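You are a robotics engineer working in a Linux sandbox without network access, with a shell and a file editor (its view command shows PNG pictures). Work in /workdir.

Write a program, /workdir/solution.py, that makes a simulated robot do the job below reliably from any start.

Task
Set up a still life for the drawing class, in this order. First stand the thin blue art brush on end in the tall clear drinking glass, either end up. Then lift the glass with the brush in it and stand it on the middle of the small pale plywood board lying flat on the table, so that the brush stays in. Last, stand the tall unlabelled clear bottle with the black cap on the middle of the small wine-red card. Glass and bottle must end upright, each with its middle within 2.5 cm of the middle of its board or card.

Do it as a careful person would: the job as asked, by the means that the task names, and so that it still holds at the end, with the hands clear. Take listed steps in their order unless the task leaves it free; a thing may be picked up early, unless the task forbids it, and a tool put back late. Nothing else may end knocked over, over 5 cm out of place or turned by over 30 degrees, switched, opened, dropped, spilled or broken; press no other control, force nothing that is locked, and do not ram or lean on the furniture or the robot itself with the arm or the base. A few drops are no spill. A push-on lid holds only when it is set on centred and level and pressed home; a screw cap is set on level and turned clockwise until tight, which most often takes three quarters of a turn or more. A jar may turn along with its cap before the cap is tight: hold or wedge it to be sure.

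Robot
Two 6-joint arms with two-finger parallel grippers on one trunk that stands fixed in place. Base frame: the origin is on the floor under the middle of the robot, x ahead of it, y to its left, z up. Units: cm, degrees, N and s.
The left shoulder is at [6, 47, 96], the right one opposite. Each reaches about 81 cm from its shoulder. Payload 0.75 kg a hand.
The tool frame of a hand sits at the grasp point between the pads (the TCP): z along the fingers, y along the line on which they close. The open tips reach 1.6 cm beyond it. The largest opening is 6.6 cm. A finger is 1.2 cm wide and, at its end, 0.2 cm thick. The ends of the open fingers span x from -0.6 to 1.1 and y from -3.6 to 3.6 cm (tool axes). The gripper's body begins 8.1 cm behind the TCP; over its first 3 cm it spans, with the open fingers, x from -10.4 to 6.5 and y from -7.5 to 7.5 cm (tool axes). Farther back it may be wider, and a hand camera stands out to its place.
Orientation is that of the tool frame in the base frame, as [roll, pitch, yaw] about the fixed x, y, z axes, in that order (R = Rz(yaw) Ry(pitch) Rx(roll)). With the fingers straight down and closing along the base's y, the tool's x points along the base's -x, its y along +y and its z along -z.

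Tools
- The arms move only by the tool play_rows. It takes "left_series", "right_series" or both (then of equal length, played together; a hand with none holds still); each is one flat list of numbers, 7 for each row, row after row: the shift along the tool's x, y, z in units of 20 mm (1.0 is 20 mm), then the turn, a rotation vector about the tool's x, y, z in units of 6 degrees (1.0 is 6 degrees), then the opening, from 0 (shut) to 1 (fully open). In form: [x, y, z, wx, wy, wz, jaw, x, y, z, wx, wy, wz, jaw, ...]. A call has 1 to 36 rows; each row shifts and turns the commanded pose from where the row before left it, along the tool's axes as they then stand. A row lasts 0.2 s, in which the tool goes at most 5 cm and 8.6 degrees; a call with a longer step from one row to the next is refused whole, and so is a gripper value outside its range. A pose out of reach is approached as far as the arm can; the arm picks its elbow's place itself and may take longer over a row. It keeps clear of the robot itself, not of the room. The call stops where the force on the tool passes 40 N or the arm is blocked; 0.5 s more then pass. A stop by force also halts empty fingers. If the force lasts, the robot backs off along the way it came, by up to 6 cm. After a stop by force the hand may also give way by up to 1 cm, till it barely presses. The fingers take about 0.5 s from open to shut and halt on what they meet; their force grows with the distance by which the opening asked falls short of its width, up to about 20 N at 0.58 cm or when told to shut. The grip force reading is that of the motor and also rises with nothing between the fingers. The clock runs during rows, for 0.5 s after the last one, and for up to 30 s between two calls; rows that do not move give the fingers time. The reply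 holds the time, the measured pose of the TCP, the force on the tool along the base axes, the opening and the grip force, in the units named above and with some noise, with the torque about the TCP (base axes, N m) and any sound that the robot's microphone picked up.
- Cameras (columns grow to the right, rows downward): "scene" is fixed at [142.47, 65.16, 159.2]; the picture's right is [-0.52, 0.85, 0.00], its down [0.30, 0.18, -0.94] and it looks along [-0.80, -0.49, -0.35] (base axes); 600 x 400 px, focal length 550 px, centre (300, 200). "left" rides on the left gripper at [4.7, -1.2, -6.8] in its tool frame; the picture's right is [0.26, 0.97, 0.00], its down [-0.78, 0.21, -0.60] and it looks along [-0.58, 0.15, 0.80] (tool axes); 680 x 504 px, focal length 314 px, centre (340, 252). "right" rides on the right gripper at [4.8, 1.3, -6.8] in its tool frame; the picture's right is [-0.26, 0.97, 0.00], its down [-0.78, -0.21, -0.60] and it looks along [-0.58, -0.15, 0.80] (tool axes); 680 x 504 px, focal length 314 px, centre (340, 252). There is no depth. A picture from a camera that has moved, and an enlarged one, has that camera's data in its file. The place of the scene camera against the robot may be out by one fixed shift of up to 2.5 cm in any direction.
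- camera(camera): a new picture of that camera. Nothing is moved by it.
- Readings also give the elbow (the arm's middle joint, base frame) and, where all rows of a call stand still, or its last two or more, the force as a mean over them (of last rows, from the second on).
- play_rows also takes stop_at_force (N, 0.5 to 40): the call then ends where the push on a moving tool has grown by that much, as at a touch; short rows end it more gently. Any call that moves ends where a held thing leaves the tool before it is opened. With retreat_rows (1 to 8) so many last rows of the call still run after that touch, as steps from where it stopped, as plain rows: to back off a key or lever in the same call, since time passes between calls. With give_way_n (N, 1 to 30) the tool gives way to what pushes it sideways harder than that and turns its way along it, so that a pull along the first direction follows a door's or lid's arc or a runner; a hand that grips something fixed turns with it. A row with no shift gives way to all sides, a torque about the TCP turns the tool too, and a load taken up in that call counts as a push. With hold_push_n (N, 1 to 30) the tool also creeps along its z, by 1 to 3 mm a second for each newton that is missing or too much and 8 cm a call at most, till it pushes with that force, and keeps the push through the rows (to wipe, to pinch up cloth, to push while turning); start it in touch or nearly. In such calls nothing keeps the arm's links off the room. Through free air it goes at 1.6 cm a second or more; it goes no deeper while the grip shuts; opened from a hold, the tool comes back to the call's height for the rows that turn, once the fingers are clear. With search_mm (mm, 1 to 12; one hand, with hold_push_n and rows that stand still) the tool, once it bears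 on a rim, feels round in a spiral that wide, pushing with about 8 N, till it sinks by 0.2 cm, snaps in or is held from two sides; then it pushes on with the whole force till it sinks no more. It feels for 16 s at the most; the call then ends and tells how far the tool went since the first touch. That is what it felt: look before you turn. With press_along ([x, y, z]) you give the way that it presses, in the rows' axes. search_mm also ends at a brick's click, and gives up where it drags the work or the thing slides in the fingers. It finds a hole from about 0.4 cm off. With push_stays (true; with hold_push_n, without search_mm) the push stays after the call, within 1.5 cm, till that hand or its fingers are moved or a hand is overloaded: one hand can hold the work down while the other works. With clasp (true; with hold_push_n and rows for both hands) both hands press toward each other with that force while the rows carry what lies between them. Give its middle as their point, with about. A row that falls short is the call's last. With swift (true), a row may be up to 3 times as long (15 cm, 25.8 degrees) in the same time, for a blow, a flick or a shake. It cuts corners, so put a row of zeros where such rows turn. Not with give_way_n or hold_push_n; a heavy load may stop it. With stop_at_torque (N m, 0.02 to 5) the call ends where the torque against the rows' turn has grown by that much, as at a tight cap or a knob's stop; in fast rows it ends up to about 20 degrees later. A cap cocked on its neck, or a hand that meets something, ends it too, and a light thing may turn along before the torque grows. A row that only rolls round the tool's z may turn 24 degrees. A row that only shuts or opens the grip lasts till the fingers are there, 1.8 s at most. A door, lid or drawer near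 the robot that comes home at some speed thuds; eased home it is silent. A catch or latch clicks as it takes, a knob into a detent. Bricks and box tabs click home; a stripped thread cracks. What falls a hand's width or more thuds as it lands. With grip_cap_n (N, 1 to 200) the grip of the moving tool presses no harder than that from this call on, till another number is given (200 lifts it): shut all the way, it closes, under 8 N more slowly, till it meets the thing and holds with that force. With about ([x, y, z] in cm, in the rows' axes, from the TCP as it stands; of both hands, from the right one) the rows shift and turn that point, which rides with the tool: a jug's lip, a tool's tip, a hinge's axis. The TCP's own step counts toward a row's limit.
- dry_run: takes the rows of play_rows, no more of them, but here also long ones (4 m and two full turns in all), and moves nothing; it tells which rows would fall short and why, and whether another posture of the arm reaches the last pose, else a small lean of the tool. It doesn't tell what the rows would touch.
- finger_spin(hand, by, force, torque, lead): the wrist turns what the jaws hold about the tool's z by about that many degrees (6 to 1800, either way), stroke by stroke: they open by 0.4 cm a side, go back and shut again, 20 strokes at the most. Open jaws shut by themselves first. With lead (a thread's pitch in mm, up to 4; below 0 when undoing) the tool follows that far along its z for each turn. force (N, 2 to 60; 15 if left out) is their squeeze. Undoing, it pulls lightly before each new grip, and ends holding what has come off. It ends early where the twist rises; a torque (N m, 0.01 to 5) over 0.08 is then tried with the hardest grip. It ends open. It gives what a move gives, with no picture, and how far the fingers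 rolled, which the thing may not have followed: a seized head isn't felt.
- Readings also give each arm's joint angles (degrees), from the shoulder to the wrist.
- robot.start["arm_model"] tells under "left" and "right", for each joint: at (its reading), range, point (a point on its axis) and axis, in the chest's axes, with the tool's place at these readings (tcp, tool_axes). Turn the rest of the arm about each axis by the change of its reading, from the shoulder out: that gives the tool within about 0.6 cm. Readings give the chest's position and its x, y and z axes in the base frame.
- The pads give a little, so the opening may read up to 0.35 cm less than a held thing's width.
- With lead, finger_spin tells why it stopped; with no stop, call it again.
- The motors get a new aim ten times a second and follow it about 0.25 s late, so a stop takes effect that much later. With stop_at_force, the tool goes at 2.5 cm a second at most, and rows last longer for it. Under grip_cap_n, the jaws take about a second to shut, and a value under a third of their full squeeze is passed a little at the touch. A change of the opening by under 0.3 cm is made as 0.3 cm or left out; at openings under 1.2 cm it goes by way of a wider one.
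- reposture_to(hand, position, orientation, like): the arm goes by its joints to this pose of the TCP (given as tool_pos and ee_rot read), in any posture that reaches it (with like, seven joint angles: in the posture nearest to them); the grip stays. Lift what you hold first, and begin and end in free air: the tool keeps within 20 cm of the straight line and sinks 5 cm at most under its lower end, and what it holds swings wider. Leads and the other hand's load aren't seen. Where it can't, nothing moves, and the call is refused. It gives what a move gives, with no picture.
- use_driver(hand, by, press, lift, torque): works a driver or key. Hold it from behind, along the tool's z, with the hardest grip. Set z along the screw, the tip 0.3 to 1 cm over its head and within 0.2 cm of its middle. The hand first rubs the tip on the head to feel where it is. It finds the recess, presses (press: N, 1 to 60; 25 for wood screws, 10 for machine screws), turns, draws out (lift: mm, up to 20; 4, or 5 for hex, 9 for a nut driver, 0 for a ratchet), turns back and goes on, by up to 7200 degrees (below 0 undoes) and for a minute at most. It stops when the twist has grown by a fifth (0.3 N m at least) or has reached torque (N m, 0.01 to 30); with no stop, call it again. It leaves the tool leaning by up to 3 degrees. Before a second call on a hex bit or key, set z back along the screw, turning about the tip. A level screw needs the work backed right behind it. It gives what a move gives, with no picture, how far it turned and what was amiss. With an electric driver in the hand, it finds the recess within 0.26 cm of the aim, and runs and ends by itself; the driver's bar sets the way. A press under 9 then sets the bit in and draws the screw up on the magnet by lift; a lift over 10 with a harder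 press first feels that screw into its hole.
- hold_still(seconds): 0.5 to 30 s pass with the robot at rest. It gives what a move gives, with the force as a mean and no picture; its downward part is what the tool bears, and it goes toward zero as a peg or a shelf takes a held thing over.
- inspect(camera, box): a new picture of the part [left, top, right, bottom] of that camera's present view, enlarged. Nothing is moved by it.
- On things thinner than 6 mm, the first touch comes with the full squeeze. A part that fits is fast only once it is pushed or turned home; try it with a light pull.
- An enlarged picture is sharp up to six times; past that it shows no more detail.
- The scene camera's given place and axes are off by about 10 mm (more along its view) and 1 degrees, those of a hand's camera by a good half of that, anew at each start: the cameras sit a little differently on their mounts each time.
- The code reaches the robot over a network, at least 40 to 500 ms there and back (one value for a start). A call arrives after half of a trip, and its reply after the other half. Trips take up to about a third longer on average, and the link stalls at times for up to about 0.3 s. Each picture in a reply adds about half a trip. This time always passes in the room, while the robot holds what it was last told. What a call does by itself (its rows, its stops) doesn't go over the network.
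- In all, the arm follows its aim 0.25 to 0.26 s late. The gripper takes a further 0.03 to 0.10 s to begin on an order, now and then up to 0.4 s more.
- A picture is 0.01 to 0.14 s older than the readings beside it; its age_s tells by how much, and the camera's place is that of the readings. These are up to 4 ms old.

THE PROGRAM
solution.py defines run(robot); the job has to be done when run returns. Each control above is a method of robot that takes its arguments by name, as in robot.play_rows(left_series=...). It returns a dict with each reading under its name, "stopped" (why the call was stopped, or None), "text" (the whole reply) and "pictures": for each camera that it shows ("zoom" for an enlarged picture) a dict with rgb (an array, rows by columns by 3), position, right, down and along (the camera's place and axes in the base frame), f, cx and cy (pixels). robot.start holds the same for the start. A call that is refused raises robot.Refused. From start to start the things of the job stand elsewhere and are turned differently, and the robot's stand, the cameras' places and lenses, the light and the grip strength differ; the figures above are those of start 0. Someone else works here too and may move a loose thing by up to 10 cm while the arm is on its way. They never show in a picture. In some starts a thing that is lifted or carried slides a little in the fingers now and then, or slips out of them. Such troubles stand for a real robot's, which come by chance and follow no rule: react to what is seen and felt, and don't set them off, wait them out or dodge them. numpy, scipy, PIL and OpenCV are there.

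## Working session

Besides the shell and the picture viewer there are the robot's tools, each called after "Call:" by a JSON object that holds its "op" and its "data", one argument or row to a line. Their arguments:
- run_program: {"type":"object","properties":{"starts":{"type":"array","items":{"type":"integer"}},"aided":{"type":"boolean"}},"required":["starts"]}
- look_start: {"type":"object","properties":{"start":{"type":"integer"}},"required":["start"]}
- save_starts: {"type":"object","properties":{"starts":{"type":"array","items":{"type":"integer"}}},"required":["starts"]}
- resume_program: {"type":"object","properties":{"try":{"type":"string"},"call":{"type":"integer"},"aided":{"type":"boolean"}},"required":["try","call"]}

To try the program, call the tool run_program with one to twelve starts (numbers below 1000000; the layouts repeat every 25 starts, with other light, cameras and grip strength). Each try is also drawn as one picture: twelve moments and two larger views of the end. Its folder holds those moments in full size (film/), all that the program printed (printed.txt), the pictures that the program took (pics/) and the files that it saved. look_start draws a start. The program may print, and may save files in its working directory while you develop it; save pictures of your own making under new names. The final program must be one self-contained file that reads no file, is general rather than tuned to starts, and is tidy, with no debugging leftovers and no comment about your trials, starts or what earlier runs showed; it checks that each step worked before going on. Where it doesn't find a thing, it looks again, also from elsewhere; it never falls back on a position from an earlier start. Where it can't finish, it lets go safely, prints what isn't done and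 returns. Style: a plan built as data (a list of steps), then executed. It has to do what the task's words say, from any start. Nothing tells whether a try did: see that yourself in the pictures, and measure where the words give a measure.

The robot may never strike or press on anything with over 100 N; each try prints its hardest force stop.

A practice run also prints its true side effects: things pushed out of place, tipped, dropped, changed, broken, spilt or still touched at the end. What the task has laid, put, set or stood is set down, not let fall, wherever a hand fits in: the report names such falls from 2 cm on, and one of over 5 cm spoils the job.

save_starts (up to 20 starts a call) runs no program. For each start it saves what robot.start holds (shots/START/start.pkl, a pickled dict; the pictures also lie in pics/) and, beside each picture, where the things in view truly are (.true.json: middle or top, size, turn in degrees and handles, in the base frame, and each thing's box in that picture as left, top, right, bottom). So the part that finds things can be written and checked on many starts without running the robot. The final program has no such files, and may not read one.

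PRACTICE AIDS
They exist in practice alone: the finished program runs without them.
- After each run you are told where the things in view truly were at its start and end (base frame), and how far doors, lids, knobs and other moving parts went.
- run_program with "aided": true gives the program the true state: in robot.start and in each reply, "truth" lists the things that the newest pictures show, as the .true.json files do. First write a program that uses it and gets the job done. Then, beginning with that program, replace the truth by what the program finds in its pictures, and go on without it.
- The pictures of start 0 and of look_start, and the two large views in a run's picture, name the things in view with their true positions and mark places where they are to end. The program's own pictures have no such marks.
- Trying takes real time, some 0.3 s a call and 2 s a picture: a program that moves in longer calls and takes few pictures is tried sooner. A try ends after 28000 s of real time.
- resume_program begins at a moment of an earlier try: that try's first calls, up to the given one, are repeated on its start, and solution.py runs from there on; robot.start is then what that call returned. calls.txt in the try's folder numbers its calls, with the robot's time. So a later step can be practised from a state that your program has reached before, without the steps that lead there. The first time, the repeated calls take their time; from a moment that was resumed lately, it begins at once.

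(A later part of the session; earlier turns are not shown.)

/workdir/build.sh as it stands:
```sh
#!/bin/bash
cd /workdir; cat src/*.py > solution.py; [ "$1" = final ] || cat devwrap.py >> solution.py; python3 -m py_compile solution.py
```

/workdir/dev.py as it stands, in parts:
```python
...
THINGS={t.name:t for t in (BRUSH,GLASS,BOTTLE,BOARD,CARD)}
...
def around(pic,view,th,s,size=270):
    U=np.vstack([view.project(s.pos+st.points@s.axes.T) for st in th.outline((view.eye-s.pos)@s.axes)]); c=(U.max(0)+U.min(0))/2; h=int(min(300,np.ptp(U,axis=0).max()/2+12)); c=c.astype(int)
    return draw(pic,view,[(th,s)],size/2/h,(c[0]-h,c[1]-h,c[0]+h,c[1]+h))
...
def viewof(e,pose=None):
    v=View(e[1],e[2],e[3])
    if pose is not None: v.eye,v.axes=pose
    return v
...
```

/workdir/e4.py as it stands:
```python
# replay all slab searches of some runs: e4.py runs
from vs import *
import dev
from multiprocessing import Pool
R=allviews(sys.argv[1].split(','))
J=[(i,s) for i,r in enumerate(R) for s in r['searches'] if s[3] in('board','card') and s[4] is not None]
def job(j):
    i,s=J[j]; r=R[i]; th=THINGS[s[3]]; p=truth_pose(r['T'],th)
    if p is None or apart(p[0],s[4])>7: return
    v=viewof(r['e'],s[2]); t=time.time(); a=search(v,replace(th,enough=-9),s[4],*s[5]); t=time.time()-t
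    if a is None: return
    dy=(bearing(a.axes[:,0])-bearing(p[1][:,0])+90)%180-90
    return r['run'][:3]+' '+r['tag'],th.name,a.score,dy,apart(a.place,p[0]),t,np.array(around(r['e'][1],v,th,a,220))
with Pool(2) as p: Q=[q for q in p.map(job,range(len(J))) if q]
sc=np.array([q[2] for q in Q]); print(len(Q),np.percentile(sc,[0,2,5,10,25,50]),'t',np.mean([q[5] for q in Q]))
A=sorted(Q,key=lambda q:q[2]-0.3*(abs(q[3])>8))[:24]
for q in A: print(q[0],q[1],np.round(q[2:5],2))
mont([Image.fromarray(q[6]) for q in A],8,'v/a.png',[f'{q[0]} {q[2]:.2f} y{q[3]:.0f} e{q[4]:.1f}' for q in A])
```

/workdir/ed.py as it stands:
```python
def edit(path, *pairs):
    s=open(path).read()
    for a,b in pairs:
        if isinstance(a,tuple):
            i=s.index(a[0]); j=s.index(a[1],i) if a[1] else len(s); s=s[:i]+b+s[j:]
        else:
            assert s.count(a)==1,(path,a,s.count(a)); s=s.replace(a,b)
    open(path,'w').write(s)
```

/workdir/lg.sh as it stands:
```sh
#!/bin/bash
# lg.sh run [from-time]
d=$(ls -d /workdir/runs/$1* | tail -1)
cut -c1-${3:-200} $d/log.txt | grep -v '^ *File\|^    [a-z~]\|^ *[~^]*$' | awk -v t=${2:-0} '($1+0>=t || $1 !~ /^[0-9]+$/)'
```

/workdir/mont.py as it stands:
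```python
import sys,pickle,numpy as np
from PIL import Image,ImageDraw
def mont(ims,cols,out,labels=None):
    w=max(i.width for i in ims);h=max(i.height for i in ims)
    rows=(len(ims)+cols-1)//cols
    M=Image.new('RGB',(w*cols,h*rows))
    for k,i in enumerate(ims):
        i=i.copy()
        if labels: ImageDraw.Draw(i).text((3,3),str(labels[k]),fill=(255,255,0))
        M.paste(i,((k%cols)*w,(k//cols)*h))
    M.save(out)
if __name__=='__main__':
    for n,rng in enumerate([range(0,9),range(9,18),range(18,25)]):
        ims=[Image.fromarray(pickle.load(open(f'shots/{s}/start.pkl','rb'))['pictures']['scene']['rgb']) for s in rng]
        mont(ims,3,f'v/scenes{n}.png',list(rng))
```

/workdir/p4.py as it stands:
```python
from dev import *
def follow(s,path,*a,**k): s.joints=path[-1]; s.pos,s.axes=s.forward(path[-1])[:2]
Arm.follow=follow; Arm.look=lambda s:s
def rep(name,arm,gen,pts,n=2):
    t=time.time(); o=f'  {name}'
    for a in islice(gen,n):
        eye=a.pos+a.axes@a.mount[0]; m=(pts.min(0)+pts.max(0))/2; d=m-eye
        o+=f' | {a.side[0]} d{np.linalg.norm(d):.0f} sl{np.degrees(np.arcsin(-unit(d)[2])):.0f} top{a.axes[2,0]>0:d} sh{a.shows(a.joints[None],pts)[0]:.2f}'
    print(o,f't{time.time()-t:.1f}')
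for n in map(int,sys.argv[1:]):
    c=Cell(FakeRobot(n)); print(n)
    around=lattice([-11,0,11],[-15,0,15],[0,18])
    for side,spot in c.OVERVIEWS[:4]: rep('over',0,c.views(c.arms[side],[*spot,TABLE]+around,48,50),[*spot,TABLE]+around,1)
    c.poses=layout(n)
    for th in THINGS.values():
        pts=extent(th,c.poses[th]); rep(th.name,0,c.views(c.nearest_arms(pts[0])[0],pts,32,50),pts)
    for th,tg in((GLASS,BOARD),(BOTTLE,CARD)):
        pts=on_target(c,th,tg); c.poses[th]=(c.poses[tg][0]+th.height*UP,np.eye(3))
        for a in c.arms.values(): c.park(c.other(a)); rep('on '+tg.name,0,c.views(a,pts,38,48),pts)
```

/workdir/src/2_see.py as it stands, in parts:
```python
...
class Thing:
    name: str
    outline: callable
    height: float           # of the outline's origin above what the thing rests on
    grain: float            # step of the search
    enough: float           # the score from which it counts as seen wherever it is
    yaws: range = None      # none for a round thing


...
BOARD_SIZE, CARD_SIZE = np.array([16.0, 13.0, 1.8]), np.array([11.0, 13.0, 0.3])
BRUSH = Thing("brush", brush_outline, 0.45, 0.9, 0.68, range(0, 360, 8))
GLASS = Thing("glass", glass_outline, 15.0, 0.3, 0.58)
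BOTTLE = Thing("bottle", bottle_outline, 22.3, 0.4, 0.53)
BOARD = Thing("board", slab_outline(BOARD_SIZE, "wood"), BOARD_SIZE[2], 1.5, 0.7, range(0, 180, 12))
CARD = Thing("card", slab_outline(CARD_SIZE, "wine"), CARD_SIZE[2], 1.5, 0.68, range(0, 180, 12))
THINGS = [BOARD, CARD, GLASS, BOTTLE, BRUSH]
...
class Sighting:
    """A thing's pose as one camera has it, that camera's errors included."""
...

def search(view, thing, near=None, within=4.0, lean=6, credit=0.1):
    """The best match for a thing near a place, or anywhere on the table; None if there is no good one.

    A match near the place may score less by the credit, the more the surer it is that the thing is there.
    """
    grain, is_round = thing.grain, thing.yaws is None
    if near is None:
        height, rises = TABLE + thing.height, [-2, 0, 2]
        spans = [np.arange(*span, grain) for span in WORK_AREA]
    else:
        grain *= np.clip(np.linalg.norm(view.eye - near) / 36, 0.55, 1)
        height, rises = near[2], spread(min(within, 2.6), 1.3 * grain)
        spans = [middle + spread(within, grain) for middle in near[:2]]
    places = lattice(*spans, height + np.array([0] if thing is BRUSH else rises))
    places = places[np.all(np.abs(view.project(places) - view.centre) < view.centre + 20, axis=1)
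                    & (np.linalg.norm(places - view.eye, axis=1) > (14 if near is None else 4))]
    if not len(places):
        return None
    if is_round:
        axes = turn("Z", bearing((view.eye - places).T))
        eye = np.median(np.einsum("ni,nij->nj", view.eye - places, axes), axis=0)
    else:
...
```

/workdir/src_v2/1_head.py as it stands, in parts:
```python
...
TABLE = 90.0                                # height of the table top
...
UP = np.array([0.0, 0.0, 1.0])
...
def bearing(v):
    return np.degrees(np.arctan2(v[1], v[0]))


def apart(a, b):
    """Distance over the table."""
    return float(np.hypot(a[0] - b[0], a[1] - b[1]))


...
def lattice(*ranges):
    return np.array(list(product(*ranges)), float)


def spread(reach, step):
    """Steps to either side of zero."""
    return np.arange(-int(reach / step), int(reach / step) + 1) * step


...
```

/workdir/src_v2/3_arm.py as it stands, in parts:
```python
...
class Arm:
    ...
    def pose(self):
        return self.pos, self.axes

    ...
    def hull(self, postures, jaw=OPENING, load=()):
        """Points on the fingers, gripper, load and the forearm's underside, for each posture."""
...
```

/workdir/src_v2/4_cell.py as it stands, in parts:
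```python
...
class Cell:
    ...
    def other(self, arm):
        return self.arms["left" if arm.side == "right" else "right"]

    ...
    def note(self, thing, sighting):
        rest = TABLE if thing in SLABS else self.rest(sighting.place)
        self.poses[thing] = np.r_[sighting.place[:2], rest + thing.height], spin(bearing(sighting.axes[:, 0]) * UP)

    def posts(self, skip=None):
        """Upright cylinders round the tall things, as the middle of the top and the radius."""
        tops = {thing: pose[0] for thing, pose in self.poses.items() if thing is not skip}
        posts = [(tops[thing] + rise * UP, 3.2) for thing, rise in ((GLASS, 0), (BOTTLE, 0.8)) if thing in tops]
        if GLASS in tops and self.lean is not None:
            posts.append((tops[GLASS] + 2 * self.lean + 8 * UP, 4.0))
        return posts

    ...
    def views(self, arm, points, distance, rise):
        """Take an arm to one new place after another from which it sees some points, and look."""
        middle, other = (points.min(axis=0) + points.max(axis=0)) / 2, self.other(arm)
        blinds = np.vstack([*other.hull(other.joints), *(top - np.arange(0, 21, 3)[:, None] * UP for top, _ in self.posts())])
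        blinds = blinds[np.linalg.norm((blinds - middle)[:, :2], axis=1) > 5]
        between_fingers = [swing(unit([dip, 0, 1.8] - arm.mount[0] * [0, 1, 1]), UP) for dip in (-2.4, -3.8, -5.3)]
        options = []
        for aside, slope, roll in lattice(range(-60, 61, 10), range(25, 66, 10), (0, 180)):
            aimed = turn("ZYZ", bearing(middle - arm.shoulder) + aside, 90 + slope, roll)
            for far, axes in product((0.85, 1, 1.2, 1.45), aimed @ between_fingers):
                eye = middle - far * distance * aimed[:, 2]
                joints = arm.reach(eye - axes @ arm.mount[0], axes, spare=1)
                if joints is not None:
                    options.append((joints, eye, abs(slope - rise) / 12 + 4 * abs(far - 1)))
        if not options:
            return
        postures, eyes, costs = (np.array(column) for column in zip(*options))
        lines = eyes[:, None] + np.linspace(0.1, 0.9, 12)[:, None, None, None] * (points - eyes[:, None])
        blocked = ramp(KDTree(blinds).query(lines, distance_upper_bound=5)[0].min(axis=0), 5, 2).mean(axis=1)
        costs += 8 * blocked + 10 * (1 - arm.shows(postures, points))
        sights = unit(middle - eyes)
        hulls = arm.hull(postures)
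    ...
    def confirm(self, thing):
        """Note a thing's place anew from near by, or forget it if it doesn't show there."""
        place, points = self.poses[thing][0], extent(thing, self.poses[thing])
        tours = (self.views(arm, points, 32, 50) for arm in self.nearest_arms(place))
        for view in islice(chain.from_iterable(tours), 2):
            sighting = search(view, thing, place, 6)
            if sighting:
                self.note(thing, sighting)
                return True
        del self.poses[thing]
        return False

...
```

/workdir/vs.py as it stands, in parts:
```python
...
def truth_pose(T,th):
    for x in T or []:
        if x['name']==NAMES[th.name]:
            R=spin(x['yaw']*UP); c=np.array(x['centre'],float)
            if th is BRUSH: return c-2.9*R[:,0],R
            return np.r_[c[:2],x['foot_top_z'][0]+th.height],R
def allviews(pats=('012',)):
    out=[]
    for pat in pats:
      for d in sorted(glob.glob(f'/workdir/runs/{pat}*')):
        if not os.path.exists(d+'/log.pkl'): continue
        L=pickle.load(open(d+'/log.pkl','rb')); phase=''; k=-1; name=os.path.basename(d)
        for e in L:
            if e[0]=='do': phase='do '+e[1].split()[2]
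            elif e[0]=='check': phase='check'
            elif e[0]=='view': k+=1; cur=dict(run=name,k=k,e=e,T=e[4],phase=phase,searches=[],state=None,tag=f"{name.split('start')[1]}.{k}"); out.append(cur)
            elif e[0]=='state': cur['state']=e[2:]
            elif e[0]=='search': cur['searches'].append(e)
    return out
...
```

```bash
cd /workdir && cat > t5.py <<'EOF'
from vs import *
import dev
R=allviews(['019_start21'])
_s=dev.settle
for k in (24,27,45):
    r=R[k]; s=[s for s in r['searches'] if s[3] in('board','card') and s[4] is not None][0]; th=THINGS[s[3]]
    v=viewof(r['e'],s[2]); p=truth_pose(r['T'],th); print(k,'near',s[4],'true',p[0],bearing(p[1][:,0]),'eye',v.eye)
    def st(views,thing,pose,*a,**kw):
        q=_s(views,thing,pose,*a,**kw); print('   ',pose[0],round(bearing(pose[1][:,0])),'->',q.pos,round(bearing(q.axes[:,0])),np.degrees(q.axes[:2,2]).round(1),round(q.score,2)); return q
    dev.settle=st
    search(v,replace(th,enough=-9),s[4],*s[5])
    print('  wider'); search(v,replace(th,enough=-9),s[4],10)
EOF
OMP_NUM_THREADS=1 python3 t5.py
```

```text
24 near [47.53 -8.18 91.8 ] true [47.6 -7.8 91.8] -59.99999999999999 eye [ 49.01  21.88 128.5 ]
    [49.03 -2.18 89.85] 120 -> [48.7  -4.26 89.29] 121 [ 0.  -3.4] 0.35
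    [47.53 -2.18 91.8 ] 36 -> [46.63 -2.77 92.5 ] 32 [-0.   0.9] 0.44
    [47.53 -2.18 89.85] 0 -> [47.71 -2.13 91.59] 19 [ 0.3 -0.2] 0.21
    [46.03 -2.18 89.85] 168 -> [48.15 -1.49 91.52] 173 [-0.3 -0.5] 0.06
    [49.03 -2.18 89.85] 156 -> [49.38 -1.43 91.71] 141 [ 0.  -0.1] 0.08
    [50.53 -2.18 89.85] 24 -> [50.9  -0.38 92.15] 28 [-0.4  0.3] 0.34
    [44.53 -2.18 89.85] 0 -> [44.91 -1.04 91.38] -2 [-0.1 -0.7] 0.08
    [50.53 -2.18 89.85] 84 -> [49.5  -0.02 91.5 ] 101 [ 0.5 -0.5] 0.17
  wider
    [49.03 -2.18 89.85] 120 -> [48.7  -4.26 89.29] 121 [ 0.  -3.4] 0.35
    [47.53 -2.18 91.8 ] 36 -> [46.63 -2.77 92.5 ] 32 [-0.   0.9] 0.44
    [47.53 -2.18 89.85] 0 -> [47.71 -2.13 91.59] 19 [ 0.3 -0.2] 0.21
    [46.03 -2.18 89.85] 168 -> [48.15 -1.49 91.52] 173 [-0.3 -0.5] 0.06
    [49.03 -2.18 89.85] 156 -> [49.38 -1.43 91.71] 141 [ 0.  -0.1] 0.08
    [50.53 -2.18 89.85] 24 -> [50.9  -0.38 92.15] 28 [-0.4  0.3] 0.34
    [44.53 -2.18 89.85] 0 -> [44.91 -1.04 91.38] -2 [-0.1 -0.7] 0.08
    [50.53 -2.18 89.85] 84 -> [49.5  -0.02 91.5 ] 101 [ 0.5 -0.5] 0.17
27 near [47.53 -8.18 91.8 ] true [47.6 -7.8 91.8] -59.99999999999999 eye [ 24.18   0.72 132.87]
    [52.03 -6.68 89.85] 36 -> [52.81 -7.82 90.28] 27 [2.  0.3] 0.52
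    [50.53 -8.18 93.75] 120 -> [51.08 -8.94 94.54] 117 [-3.3  1.1] 0.39
    [52.03 -6.68 89.85] 0 -> [51.87 -7.68 91.11] 21 [1.  0.4] 0.31
    [52.03 -6.68 89.85] 168 -> [51.53 -5.07 91.44] 172 [ 0.4 -0.3] 0.14
    [53.53 -8.18 93.75] 156 -> [54.44 -9.07 91.79] 151 [-0.  0.] 0.01
    [52.03 -6.68 89.85] 72 -> [51.33 -6.59 91.7 ] 76 [0.3 0. ] 0.09
    [53.53 -8.18 93.75] 84 -> [53.35 -8.58 92.22] 86 [-0.5  0.4] 0.06
    [50.53 -3.68 89.85] 24 -> [50.33 -2.97 90.1 ] 28 [2.4 0.1] 0.27
  wider
    [52.03 -6.68 89.85] 36 -> [52.81 -7.82 90.28] 27 [2.  0.3] 0.52
    [50.53 -8.18 93.75] 120 -> [51.08 -8.94 94.54] 117 [-3.3  1.1] 0.39
    [52.03 -6.68 89.85] 0 -> [51.87 -7.68 91.11] 21 [1.  0.4] 0.31
    [52.03 -6.68 89.85] 168 -> [51.53 -5.07 91.44] 172 [ 0.4 -0.3] 0.14
    [53.53 -8.18 93.75] 156 -> [54.44 -9.07 91.79] 151 [-0.  0.] 0.01
    [52.03 -6.68 89.85] 72 -> [51.33 -6.59 91.7 ] 76 [0.3 0. ] 0.09
    [55.03 -8.18 91.8 ] 84 -> [54.21 -7.72 92.35] 94 [-0.6  0.2] 0.11
    [50.53 -3.68 89.85] 24 -> [50.33 -2.97 90.1 ] 28 [2.4 0.1] 0.27
45 near [46.07  6.52 90.3 ] true [47.   8.4 90.3] -89.99999999999999 eye [ 39.73  29.73 125.54]
    [46.07 12.52 88.35] 96 -> [46.65 11.91 88.24] 89 [ 1.  -2.4] 0.41
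    [46.07 12.52 90.3 ] 0 -> [45.65 11.75 91.09] -1 [-0.5  0.7] 0.59
    [46.07 12.52 88.35] 168 -> [45.65 11.75 91.1 ] 179 [-0.5  0.7] 0.59
    [46.07 12.52 88.35] 60 -> [46.62 11.96 88.45] 88 [ 1.8 -1.6] 0.41
    [46.07 12.52 88.35] 132 -> [46.46 13.1  90.09] 134 [ 0.1 -0.3] -0.03
    [46.07 11.02 92.25] 168 -> [45.64 11.77 91.14] 179 [-0.6  0.6] 0.59
    [47.57  9.52 88.35] 120 -> [46.11 11.89 89.44] 114 [ 0.4 -1.3] 0.1
    [47.57  9.52 88.35] 36 -> [45.28 11.84 89.84] 23 [ 0.3 -0.8] 0.01
  wider
    [46.07 12.52 88.35] 96 -> [46.65 11.91 88.24] 89 [ 1.  -2.4] 0.41
    [46.07 12.52 90.3 ] 0 -> [45.65 11.75 91.09] -1 [-0.5  0.7] 0.59
    [46.07 12.52 88.35] 168 -> [45.65 11.75 91.1 ] 179 [-0.5  0.7] 0.59
    [46.07 12.52 88.35] 60 -> [46.62 11.96 88.45] 88 [ 1.8 -1.6] 0.41
    [46.07 12.52 88.35] 132 -> [46.46 13.1  90.09] 134 [ 0.1 -0.3] -0.03
    [46.07 15.52 88.35] 96 -> [46.68 13.91 89.05] 89 [ 0.9 -1. ] 0.32
    [46.07 15.52 88.35] 0 -> [45.79 16.18 91.19] -2 [-0.6  0.7] 0.48
    [47.57 15.52 88.35] 168 -> [45.81 16.17 91.18] 177 [-0.5  0.7] 0.48
```

```bash
cd /workdir && python3 - <<'EOF'
from ed import edit
edit('src/2_see.py',("places = lattice(*spans, height + np.array([0] if thing is BRUSH else rises))","places = lattice(*spans, height + np.array(rises if is_round else [0] if thing is BRUSH else spread(5.3, 2.6)))"))
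EOF
time OMP_NUM_THREADS=1 python3 e4.py 016,017,018,019; OMP_NUM_THREADS=1 python3 t5.py | grep -A8 near
```

```text
218 [0.32 0.45 0.57 0.66 0.76 0.83] t 0.38958593574138956
019 21.27 board [ 0.53 86.51  6.69]
016 10.43 board [  0.56 -87.43   2.76]
019 21.60 card [ 0.58 88.31  4.52]
016 10.41 board [  0.59 -87.5    3.41]
019 21.45 card [ 0.59 88.55  4.03]
016 10.65 board [0.32 2.12 2.81]
016 10.42 board [0.36 2.52 1.29]
016 10.44 board [ 0.36 -1.02  1.85]
016 10.53 board [ 0.39 -1.66  0.89]
016 10.67 board [  0.7  -88.19   7.3 ]
016 10.55 board [0.44 2.94 2.19]
018 14.69 card [ 0.77 88.9   8.76]
019 21.26 board [0.47 0.61 1.61]
019 21.24 board [0.5  0.55 1.38]
016 10.52 board [0.53 2.8  1.3 ]
016 10.63 board [0.55 2.34 1.01]
016 10.64 board [ 0.57 -1.22  2.21]
016 10.19 board [0.57 0.56 0.87]
016 10.54 board [0.58 2.49 1.16]
016 10.20 board [0.61 0.35 0.88]
016 10.34 board [0.63 3.49 0.9 ]
016 10.22 board [ 0.64 -0.08  1.75]
019 16.34 board [0.65 3.92 1.82]
016 10.45 board [0.65 4.87 1.45]
24 near [47.53 -8.18 91.8 ] true [47.6 -7.8 91.8] -59.99999999999999 eye [ 49.01  21.88 128.5 ]
    [49.03 -5.18 86.6 ] 120 -> [48.71 -4.76 87.92] 121 [ 0.2 -5.2] 0.5
    [46.03 -5.18 86.6 ] 24 -> [46.62 -2.95 91.9 ] 31 [-0.5 -0.1] 0.39
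    [49.03 -5.18 86.6 ] 36 -> [46.92 -3.64 91.27] 31 [ 0.  -0.9] 0.39
    [47.53 -5.18 86.6 ] 156 -> [48.21 -1.8  91.57] 144 [-0.3 -0.4] 0.05
    [50.53 -3.68 86.6 ] 84 -> [49.64  0.02 91.32] 98 [ 0.4 -0.8] 0.07
    [50.53 -3.68 86.6 ] 156 -> [49.38 -1.6  91.78] 140 [ 0.1 -0.1] 0.1
    [49.03 -5.18 86.6 ] 0 -> [48.6  -2.51 90.63] 11 [ 0.5 -1.6] 0.14
    [46.03 -5.18 86.6 ] 60 -> [46.73 -1.5  90.71] 72 [ 0.  -1.6] 0.18
--
27 near [47.53 -8.18 91.8 ] true [47.6 -7.8 91.8] -59.99999999999999 eye [ 24.18   0.72 132.87]
    [53.53 -6.68 86.6 ] 36 -> [52.81 -7.83 90.3 ] 27 [2.  0.4] 0.53
    [49.03 -8.18 97.  ] 120 -> [51.03 -8.94 94.6 ] 117 [-3.5  1.2] 0.41
    [50.53 -8.18 94.4 ] 12 -> [52.68 -7.83 90.49] 26 [1.7 0.4] 0.51
    [50.53 -8.18 97.  ] 156 -> [53.4  -8.8  92.23] 144 [-0.6  0.3] -0.08
    [53.53 -6.68 86.6 ] 0 -> [52.44 -7.85 90.57] 25 [1.6 0.5] 0.5
    [52.03 -6.68 89.2 ] 168 -> [50.89 -5.58 91.62] 167 [ 0.3 -0.2] 0.09
    [53.53 -8.18 89.2 ] 72 -> [51.33 -7.55 91.24] 73 [ 0.8 -0.2] 0.03
    [53.53 -8.18 94.4 ] 84 -> [53.81 -7.87 92.4 ] 84 [-0.7  0.3] 0.05
--
45 near [46.07  6.52 90.3 ] true [47.   8.4 90.3] -89.99999999999999 eye [ 39.73  29.73 125.54]
    [47.57 11.02 85.1 ] 96 -> [46.62 11.58 87.06] 88 [ 2.  -3.9] 0.58
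    [46.07 11.02 85.1 ] 168 -> [45.65 11.74 91.07] 179 [-0.5  0.6] 0.59
    [46.07 12.52 90.3 ] 0 -> [45.65 11.75 91.09] -1 [-0.5  0.7] 0.59
    [47.57 11.02 85.1 ] 60 -> [46.59 11.77 87.8 ] 88 [ 2.7 -2.2] 0.43
    [46.07 11.02 85.1 ] 132 -> [45.89 12.95 89.77] 133 [ 0.3 -0.8] 0.02
    [44.57 11.02 85.1 ] 72 -> [46.62 11.8  87.87] 88 [ 1.5 -2.8] 0.41
    [49.07 11.02 85.1 ] 168 -> [46.08 11.42 90.02] 178 [ 0.7 -0.3] 0.44
    [44.57 12.52 95.5 ] 168 -> [45.64 11.77 91.18] 179 [-0.7  0.7] 0.59
real	0m49.996s
user	1m34.267s
sys	0m3.055s
```

```bash
cd /workdir && cat > t6.py <<'EOF'
from vs import *
R=allviews(['019_start21']); ims=[]
for k in (24,26,27,45):
    r=R[k]; s=[s for s in r['searches'] if s[3] in('board','card') and s[4] is not None][0]; th=THINGS[s[3]]
    v=viewof(r['e'],s[2]); p=truth_pose(r['T'],th); print(k,'true',p[0])
    for lean in (6,9,15):
        q=search(v,replace(th,enough=-9),s[4],6,lean=lean); print('  ',lean,q.pos,round(bearing(q.axes[:,0])),np.degrees(q.axes[:2,2]).round(1),round(q.score,2),q.place)
        ims.append(around(r['e'][1],v,th,q,300))
mont(ims,6,'v/a.png',['']*len(ims))
EOF
OMP_NUM_THREADS=1 python3 t6.py
```

```text
24 true [47.6 -7.8 91.8]
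   6 [48.71 -4.76 87.92] 121 [ 0.2 -5.2] 0.5 [48.86 -8.36 90.52]
   9 [48.69 -5.04 87.13] 120 [-0.8 -7.8] 0.7 [ 48.14 -10.4   91.17]
   15 [48.67 -5.04 87.11] 121 [-1.7 -8.8] 0.72 [ 47.5  -11.06  91.74]
26 true [47.6 -7.8 91.8]
   6 [49.09 -4.62 88.23] 121 [ 0.2 -4.8] 0.47 [49.2  -7.92 90.62]
   9 [49.09 -5.02 87.2 ] 121 [-0.9 -7.6] 0.71 [ 48.44 -10.27  91.16]
   15 [49.07 -5.02 87.18] 121 [-1.8 -8.5] 0.73 [ 47.83 -10.9   91.7 ]
27 true [47.6 -7.8 91.8]
   6 [52.81 -7.83 90.3 ] 27 [2.  0.4] 0.53 [54.29 -7.54 91.28]
   9 [52.82 -7.82 90.31] 26 [2.5 1. ] 0.53 [54.68 -7.09 91.48]
   15 [52.71 -7.81 90.51] 26 [2.9 2.2] 0.53 [54.81 -6.23 91.7 ]
45 true [47.   8.4 90.3]
   6 [45.65 11.74 91.07] 179 [-0.5  0.6] 0.59 [45.34 12.08 90.85]
   9 [46.67 11.38 85.95] 88 [ 2.3 -7.7] 0.84 [48.2   6.21 89.11]
   15 [46.68 11.4  85.86] 88 [ 1.6 -9.7] 0.87 [47.77  4.95 89.76]
```

View /workdir/v/a.png

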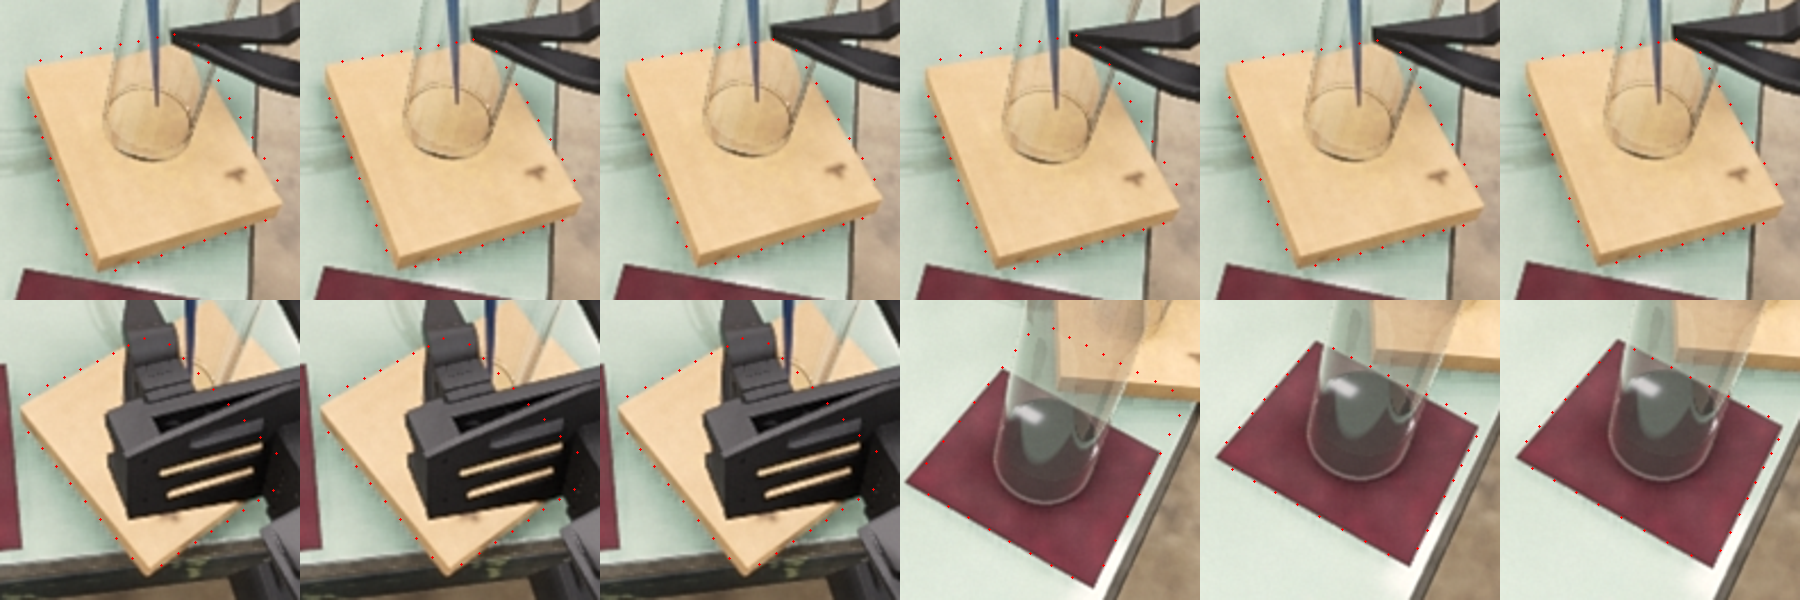

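```bash
cd /workdir && cat > e5.py <<'EOF'
from vs import *
import dev
from multiprocessing import Pool
R=allviews(sys.argv[1].split(','))
J=[(i,s) for i,r in enumerate(R) for s in r['searches'] if s[3] in('board','card') and s[4] is not None]
LE=(6,8,10)
def job(j):
    i,s=J[j]; r=R[i]; th=THINGS[s[3]]; p=truth_pose(r['T'],th)
    if p is None or apart(p[0],s[4])>7: return
    v=viewof(r['e'],s[2]); out=[]
    for lean in LE:
        a=search(v,replace(th,enough=-9),s[4],*s[5],lean=lean)
        if a is None: return
        out.append((a.score,(bearing(a.axes[:,0])-bearing(p[1][:,0])+90)%180-90,apart(a.place,p[0])))
    return r['run'][:3]+' '+r['tag']+' '+th.name,np.array(out)
with Pool(2) as p: Q=[q for q in p.map(job,range(len(J))) if q]
A=np.array([q[1] for q in Q])
for k,l in enumerate(LE):
    ok=A[:,k,0]>.59; bad=abs(A[:,k,1])>10
    print(l,'score',np.percentile(A[:,k,0],[2,5,10,25,50]),'ok',ok.sum(),'of',len(ok),'err',np.percentile(A[ok&~bad,k,2],[50,90,98,100]),'wrong',[(Q[i][0],A[i,k,0].round(2)) for i in np.flatnonzero(bad)])
EOF
time OMP_NUM_THREADS=1 python3 e5.py 017,018,019,016_start2,016_start7,016_start8,016_start9
```

```text
6 score [0.58 0.7  0.75 0.8  0.85] ok 167 of 171 err [1.   1.91 2.61 3.07] wrong [('018 14.69 card', np.float64(0.77)), ('019 21.27 board', np.float64(0.53)), ('019 21.45 card', np.float64(0.59)), ('019 21.60 card', np.float64(0.58))]
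8 score [0.7  0.73 0.77 0.81 0.86] ok 170 of 171 err [1.01 2.17 2.57 2.84] wrong [('019 21.27 board', np.float64(0.53))]
10 score [0.71 0.74 0.77 0.81 0.86] ok 170 of 171 err [1.09 2.33 2.77 2.99] wrong [('019 21.27 board', np.float64(0.53))]
real	1m31.984s
user	2m56.571s
sys	0m2.832s
```

```bash
cd /workdir && python3 - <<'EOF'
from ed import edit
edit('src/2_see.py',
("places = lattice(*spans, height + np.array(rises if is_round else [0] if thing is BRUSH else spread(5.3, 2.6)))","places = lattice(*spans, height + rises)"),
("height, rises = TABLE + thing.height, [-2, 0, 2]","height, rises = TABLE + thing.height, spread(thing.depth, 2.0)"),
("spread(min(within, 2.6), 1.3 * grain)","spread(min(within, thing.depth), 1.3 * grain)"),
("within=4.0, lean=6, credit=0.1","within=4.0, lean=8, credit=0.1"),
("    grain: float            # step of the search\n","    grain: float            # step of the search\n    depth: float            # how far the search goes above and below the expected height\n"),
('0.45, 0.9, 0.68,','0.45, 0.9, 0.0, 0.68,'),('15.0, 0.3, 0.58)','15.0, 0.3, 2.6, 0.58)'),('22.3, 0.4, 0.53)','22.3, 0.4, 2.6, 0.53)'),
('BOARD_SIZE[2], 1.5, 0.7,','BOARD_SIZE[2], 1.5, 5.3, 0.7,'),('CARD_SIZE[2], 1.5, 0.68,','CARD_SIZE[2], 1.5, 5.3, 0.68,'))
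edit('src/4_cell.py',("abs(slope - rise) / 12 + 4 * abs(far - 1)","((slope - rise) / 12) ** 2 + 4 * abs(far - 1)"),
("""        blinds = np.vstack([*other.hull(other.joints), *(top - np.arange(0, 21, 3)[:, None] * UP for top, _ in self.posts())])
""","""        columns = [top - np.arange(0, 21, 3)[:, None] * UP for top, _ in self.posts()]
        blinds = np.vstack([*other.hull(other.joints), *columns])
"""))
EOF
cat > e6.py <<'EOF'
# replay all logged searches with the present code and compare: e6.py runs [things]
from vs import *
import dev
from multiprocessing import Pool
R=allviews(sys.argv[1].split(','))
J=[(i,s) for i,r in enumerate(R) for s in r['searches'] if s[3] in sys.argv[2].split(',') and not (s[4] is None and s[5]) and 'leeway' not in s[6]]
def job(j):
    i,s=J[j]; r=R[i]; th=THINGS[s[3]]; p=truth_pose(r['T'],th)
    if p is None or s[7] is None: return
    v=viewof(r['e'],s[2]); t=time.time(); a=search(v,replace(th,enough=-9),s[4],*s[5],**s[6]); t=time.time()-t
    if a is None: return
    b=Sighting(s[7][0],s[7][1],v.eye,s[7][2]); lim=th.enough-(0 if s[4] is None else s[6].get('credit',.1))
    return r['run'][:3]+' '+r['tag'],th.name+(' wide' if s[4] is None else ' near'),[b.score-lim,apart(b.place,p[0]),a.score-lim,apart(a.place,p[0]),t]
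with Pool(2) as p: Q=[q for q in p.map(job,range(len(J)),chunksize=4) if q]
for kind in sorted({q[1] for q in Q}):
    S=[q for q in Q if q[1]==kind]; A=np.array([q[2] for q in S]); print(kind,len(S),'t',A[:,4].mean().round(1))
    for n,k in(('old',0),('new',2)):
        ok=A[:,k]>0; good=A[:,k+1]<6
        print('  ',n,'found',(ok&good).sum(),'false',[(S[i][0],float(A[i,k].round(2))) for i in np.flatnonzero(ok&~good)],'err',np.percentile(A[ok&good,k+1],[50,90,100]),'best false',A[~good,k].max().round(2) if (~good).any() else None)
EOF
time OMP_NUM_THREADS=1 timeout 570 python3 e6.py 019 glass,bottle,brush,board,card
```

```text
board near 43 t 0.4
   old found 40 false [] err [0.73 1.7  2.  ] best false -0.08
   new found 42 false [] err [0.83 1.76 2.46] best false -0.07
board wide 16 t 1.8
   old found 8 false [] err [1.18 2.57 2.63] best false -0.05
   new found 11 false [] err [1.58 2.54 2.89] best false -0.07
bottle near 109 t 0.5
   old found 107 false [('019 17.37', 0.01)] err [1.31 3.79 5.01] best false 0.01
   new found 107 false [('019 17.37', 0.01)] err [1.31 3.81 5.01] best false 0.01
bottle wide 16 t 1.5
   old found 8 false [] err [1.03 3.04 3.96] best false -0.18
   new found 8 false [] err [1.03 3.09 3.28] best false -0.2
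brush near 19 t 0.2
   old found 19 false [] err [1.13 3.19 5.15] best false None
   new found 19 false [] err [1.13 3.19 5.55] best false None
brush wide 8 t 1.6
   old found 8 false [] err [1.67 2.85 3.67] best false None
   new found 8 false [] err [1.64 2.99 3.65] best false None
card near 33 t 0.4
   old found 32 false [] err [1.06 2.61 4.11] best false None
   new found 33 false [] err [1.16 2.33 2.87] best false None
card wide 11 t 1.8
   old found 8 false [] err [3.8  4.94 5.03] best false -0.17
   new found 10 false [('019 18.0', 0.15)] err [2.67 5.58 5.87] best false 0.15
glass near 201 t 0.6
   old found 191 false [] err [1.3  2.8  3.69] best false -0.12
   new found 193 false [] err [1.32 2.84 4.28] best false None
glass wide 24 t 1.9
   old found 8 false [] err [2.21 3.31 3.54] best false -0.34
   new found 9 false [] err [2.13 3.04 3.77] best false -0.32
real	2m58.134s
user	5m37.496s
sys	0m11.372s
```

```bash
cd /workdir && ./lg.sh 019_start18 0 170 | grep -v "touch\| [rl] to" | head -14; ./lg.sh 019_start17 0 170 | grep -v "touch\| [rl] to" | grep -B6 -A12 " v37 "
```

```text
    0 DO stand the brush in the glass
    6   v0 board wide 0.80 [59.    7.93 92.99] lean [ 1.  -1.6] place [59.7  6.8 91.4]  true [57.2  6.1 90.9]
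    6   v0 card wide 0.86 [48.57 38.21 89.45] lean [-1.   0.4] place [47.8 38.5 90.1]  true [45.9 35.4 90.1]
    6   v0 glass wide 0.82 [ 51.8  -14.41 106.47] lean [-0.6 -1.2] place [ 51.5 -15.  105.5]  true [ 50.7 -12.7  97.5]
    6   v0 bottle wide 0.35 [ 54.22  -3.87 111.03] lean [0.4 1. ] place [ 54.4  -3.5 112. ] NO true [ 58.1  41.7 101.4]
    6   v0 brush wide 1.00 [ 61.52 -10.08  89.89] lean [-0.   0.6] place [61.5 -9.6 90.4]  true [ 59.8 -13.9  90.5]
   20   v1 bottle wide 0.80 [ 57.66  41.59 111.92] lean [ 0.7 -0.1] place [ 57.9  41.5 112. ]  true [ 58.1  41.7 101.4]
   26   v2 board near 0.94 [56.73  6.21 91.38] lean [ 1.2 -0.6] place [57.2  5.9 91.7]  true [57.2  6.1 90.9]
   31   v3 card near 0.97 [45.99 36.3  89.87] lean [0.5 0.3] place [46.2 36.4 90.1]  true [45.9 35.4 90.1]
   34   v4 glass near 0.83 [ 51.5  -12.6  105.92] lean [ 0.1 -2.1] place [ 51.5 -13.1 105. ]  true [ 50.7 -12.7  97.5]
   38   v5 bottle near 0.77 [ 58.07  42.26 112.01] lean [ 0.  -0.2] place [ 58.1  42.2 112. ]  true [ 58.1  41.7 101.4]
   40   v6 brush near 0.79 [60.12 -9.36 90.2 ] lean [-0.   0.4] place [60.1 -9.2 90.4]  true [ 59.8 -13.9  90.5]
   44 brush grip right BrushGrip(end=-1, length=17.8, tilt=25, roll=-8)
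   52   v7 brush near 1.00 [59.83 -9.65 90.9 ] lean [ 0.  -0.7] place [59.8 -9.8 90.6]  true [ 59.8 -13.9  90.5]
  233   v32 bottle near 0.73 [ 61.12  27.17 112.21] lean [2.2 2.8] place [ 61.3  27.4 112. ]  true [ 61.2  27.7 101.4]
  237 left jaw 0 -> 2.97 [ 60.88  27.53 109.74] bottle[ 61.3  27.7 101.4]
  237   v33 bottle near 0.55 [ 61.35  27.24 112.22] lean [2.2 2.8] place [ 61.5  27.4 112. ]  true [ 61.3  27.7 101.4]
  241   v34 bottle near 0.53 [ 61.43  27.37 114.22] lean [0.7 1.7] place [ 61.5  27.4 114.1]  true [ 61.7  28.1 103.5]
  243   v35 bottle near 0.52 [ 59.43  27.71 114.14] lean [0.3 1.5] place [ 59.4  27.8 114. ]  true [ 59.7  28.4 103.3]
  248   v36 bottle near 0.51 [ 45.74  29.41 114.68] lean [0.9 1.7] place [ 45.8  29.5 114.5]  true [ 46.1  30.  103.9]
  254   v37 card near 0.81 [46.24 27.99 89.29] lean [-0.1  1.2] place [46.2 28.8 89.8]  true [45.7 28.2 90.1]
  254   v37 bottle near 0.36 [ 42.22  30.31 115.89] lean [-10.5  -1.8] place [ 39.9  29.9 115.3]  true [ 46.1  30.  103.9]
  257   v38 bottle near 0.50 [ 44.86  26.89 114.51] lean [0.9 1.8] place [ 44.9  27.  114.3]  true [ 45.2  27.4 103.7]
  257   v39 card near 0.81 [46.26 27.95 89.3 ] lean [0.3 1.1] place [46.5 28.7 89.8]  true [45.7 28.2 90.1]
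  257   v39 bottle near 0.50 [ 44.2   28.39 114.9 ] lean [-3.2 -1.7] place [ 43.4  28.  114.1]  true [ 45.2  27.4 103.7]
  260   v40 bottle near 0.51 [ 45.42  27.02 114.35] lean [1.2 1.5] place [ 45.5  27.1 114.2]  true [ 45.7  27.7 103.6]
  271 left jaw 6.6 -> 6.59 [ 45.12  27.42 109.66] bottle[ 46.1  28.2 101.7]
  275 CHECK stand the brush in the glass
  278   v41 glass near 0.78 [ 54.17   7.81 106.86] lean [ 3.7 -0.7] place [ 55.1   7.6 106.8]  true [54.6  6.9 99.3]
  283   v42 glass near 0.69 [ 53.54   6.86 107.02] lean [2.2 1.6] place [ 54.2   7.4 107.1]  true [54.6  6.9 99.3]
  283   v[42, 41] brush 0.47 ends [[54.0, 5.4, 92.7], [55.5, 12.9, 113.9]] true [ 54.7   8.1 103.9]
  283   -> True
  283 CHECK stand the glass on the board
  288   v43 board near 0.85 [52.66  6.1  91.46] lean [ 1.6 -0.7] place [53.6  5.7 91.8]  true [54.9  6.1 90.9]
```

```bash
cd /workdir && python3 - <<'EOF'
from ed import edit
edit('src/4_cell.py',("            sighting = search(view, thing, place, 6)\n            if sighting:\n                self.note(thing, sighting)\n                return True","            sighting = search(view, thing, place, 8)\n            if sighting:\n                self.note(thing, sighting)\n                return True"))
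EOF
./build.sh && OMP_NUM_THREADS=1 timeout 500 python3 p4.py 0 10 21
```

```text
0
  over | r d48 sl45 top1 sh0.91 t0.1
  over | l d48 sl45 top1 sh0.92 t0.1
  over | r d48 sl45 top1 sh0.91 t0.1
  over | l d48 sl55 top1 sh0.94 t0.1
  brush | r d32 sl55 top1 sh1.00 | r d32 sl45 top1 sh1.00 t0.3
  glass | r d32 sl45 top1 sh1.00 | r d32 sl55 top0 sh1.00 t0.2
  bottle | l d32 sl55 top1 sh1.00 | l d32 sl45 top0 sh1.00 t0.1
  board | l d32 sl45 top0 sh1.00 | l d38 sl35 top0 sh1.00 t0.1
  card | l d32 sl55 top0 sh1.00 | l d32 sl55 top1 sh1.00 t0.2
  on board | r d38 sl45 top0 sh1.00 | r d38 sl45 top1 sh1.00 t0.1
  on board | l d38 sl45 top1 sh1.00 | l d38 sl45 top1 sh1.00 t0.1
  on card | r d38 sl45 top1 sh1.00 | r d38 sl45 top1 sh1.00 t0.1
  on card | l d38 sl45 top0 sh1.00 | l d38 sl45 top1 sh1.00 t0.2
10
  over | r d48 sl45 top1 sh0.91 t0.1
  over | l d48 sl45 top1 sh0.92 t0.1
  over | r d48 sl45 top1 sh0.91 t0.1
  over | l d48 sl55 top1 sh0.93 t0.1
  brush | r d32 sl55 top1 sh1.00 | r d32 sl55 top0 sh1.00 t0.2
  glass | r d32 sl45 top0 sh1.00 | r d32 sl45 top1 sh1.00 t0.2
  bottle | l d32 sl55 top1 sh1.00 | l d32 sl45 top0 sh1.00 t0.1
  board | l d32 sl55 top0 sh1.00 | l d32 sl45 top1 sh1.00 t0.2
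  card | l d32 sl55 top1 sh1.00 | l d32 sl55 top0 sh1.00 t0.2
  on board | r d38 sl45 top1 sh1.00 | r d38 sl45 top1 sh1.00 t0.1
  on board | l d38 sl45 top0 sh1.00 | l d38 sl45 top1 sh1.00 t0.2
  on card | r d38 sl45 top1 sh1.00 | r d38 sl35 top1 sh1.00 t0.1
  on card | l d38 sl45 top0 sh1.00 | l d38 sl45 top1 sh1.00 t0.1
21
  over | r d48 sl45 top1 sh0.91 t0.1
  over | l d48 sl45 top1 sh0.92 t0.1
  over | r d48 sl45 top1 sh0.91 t0.1
  over | l d48 sl55 top1 sh0.93 t0.1
  brush | r d32 sl55 top1 sh1.00 | r d32 sl55 top0 sh1.00 t0.2
  glass | r d32 sl55 top0 sh1.00 | r d32 sl55 top1 sh1.00 t0.2
  bottle | l d32 sl55 top1 sh1.00 | l d32 sl45 top0 sh1.00 t0.2
  board | r d32 sl45 top0 sh1.00 | r d32 sl55 top0 sh0.98 t0.2
  card | l d32 sl55 top0 sh1.00 | l d32 sl55 top1 sh1.00 t0.2
  on board | r d38 sl45 top0 sh1.00 | r d38 sl45 top1 sh1.00 t0.1
  on board | l d38 sl45 top1 sh1.00 | l d38 sl45 top1 sh1.00 t0.1
  on card | r d38 sl45 top1 sh1.00 | r d38 sl55 top1 sh1.00 t0.1
  on card | l d38 sl45 top0 sh1.00 | l d38 sl45 top1 sh1.00 t0.1
```

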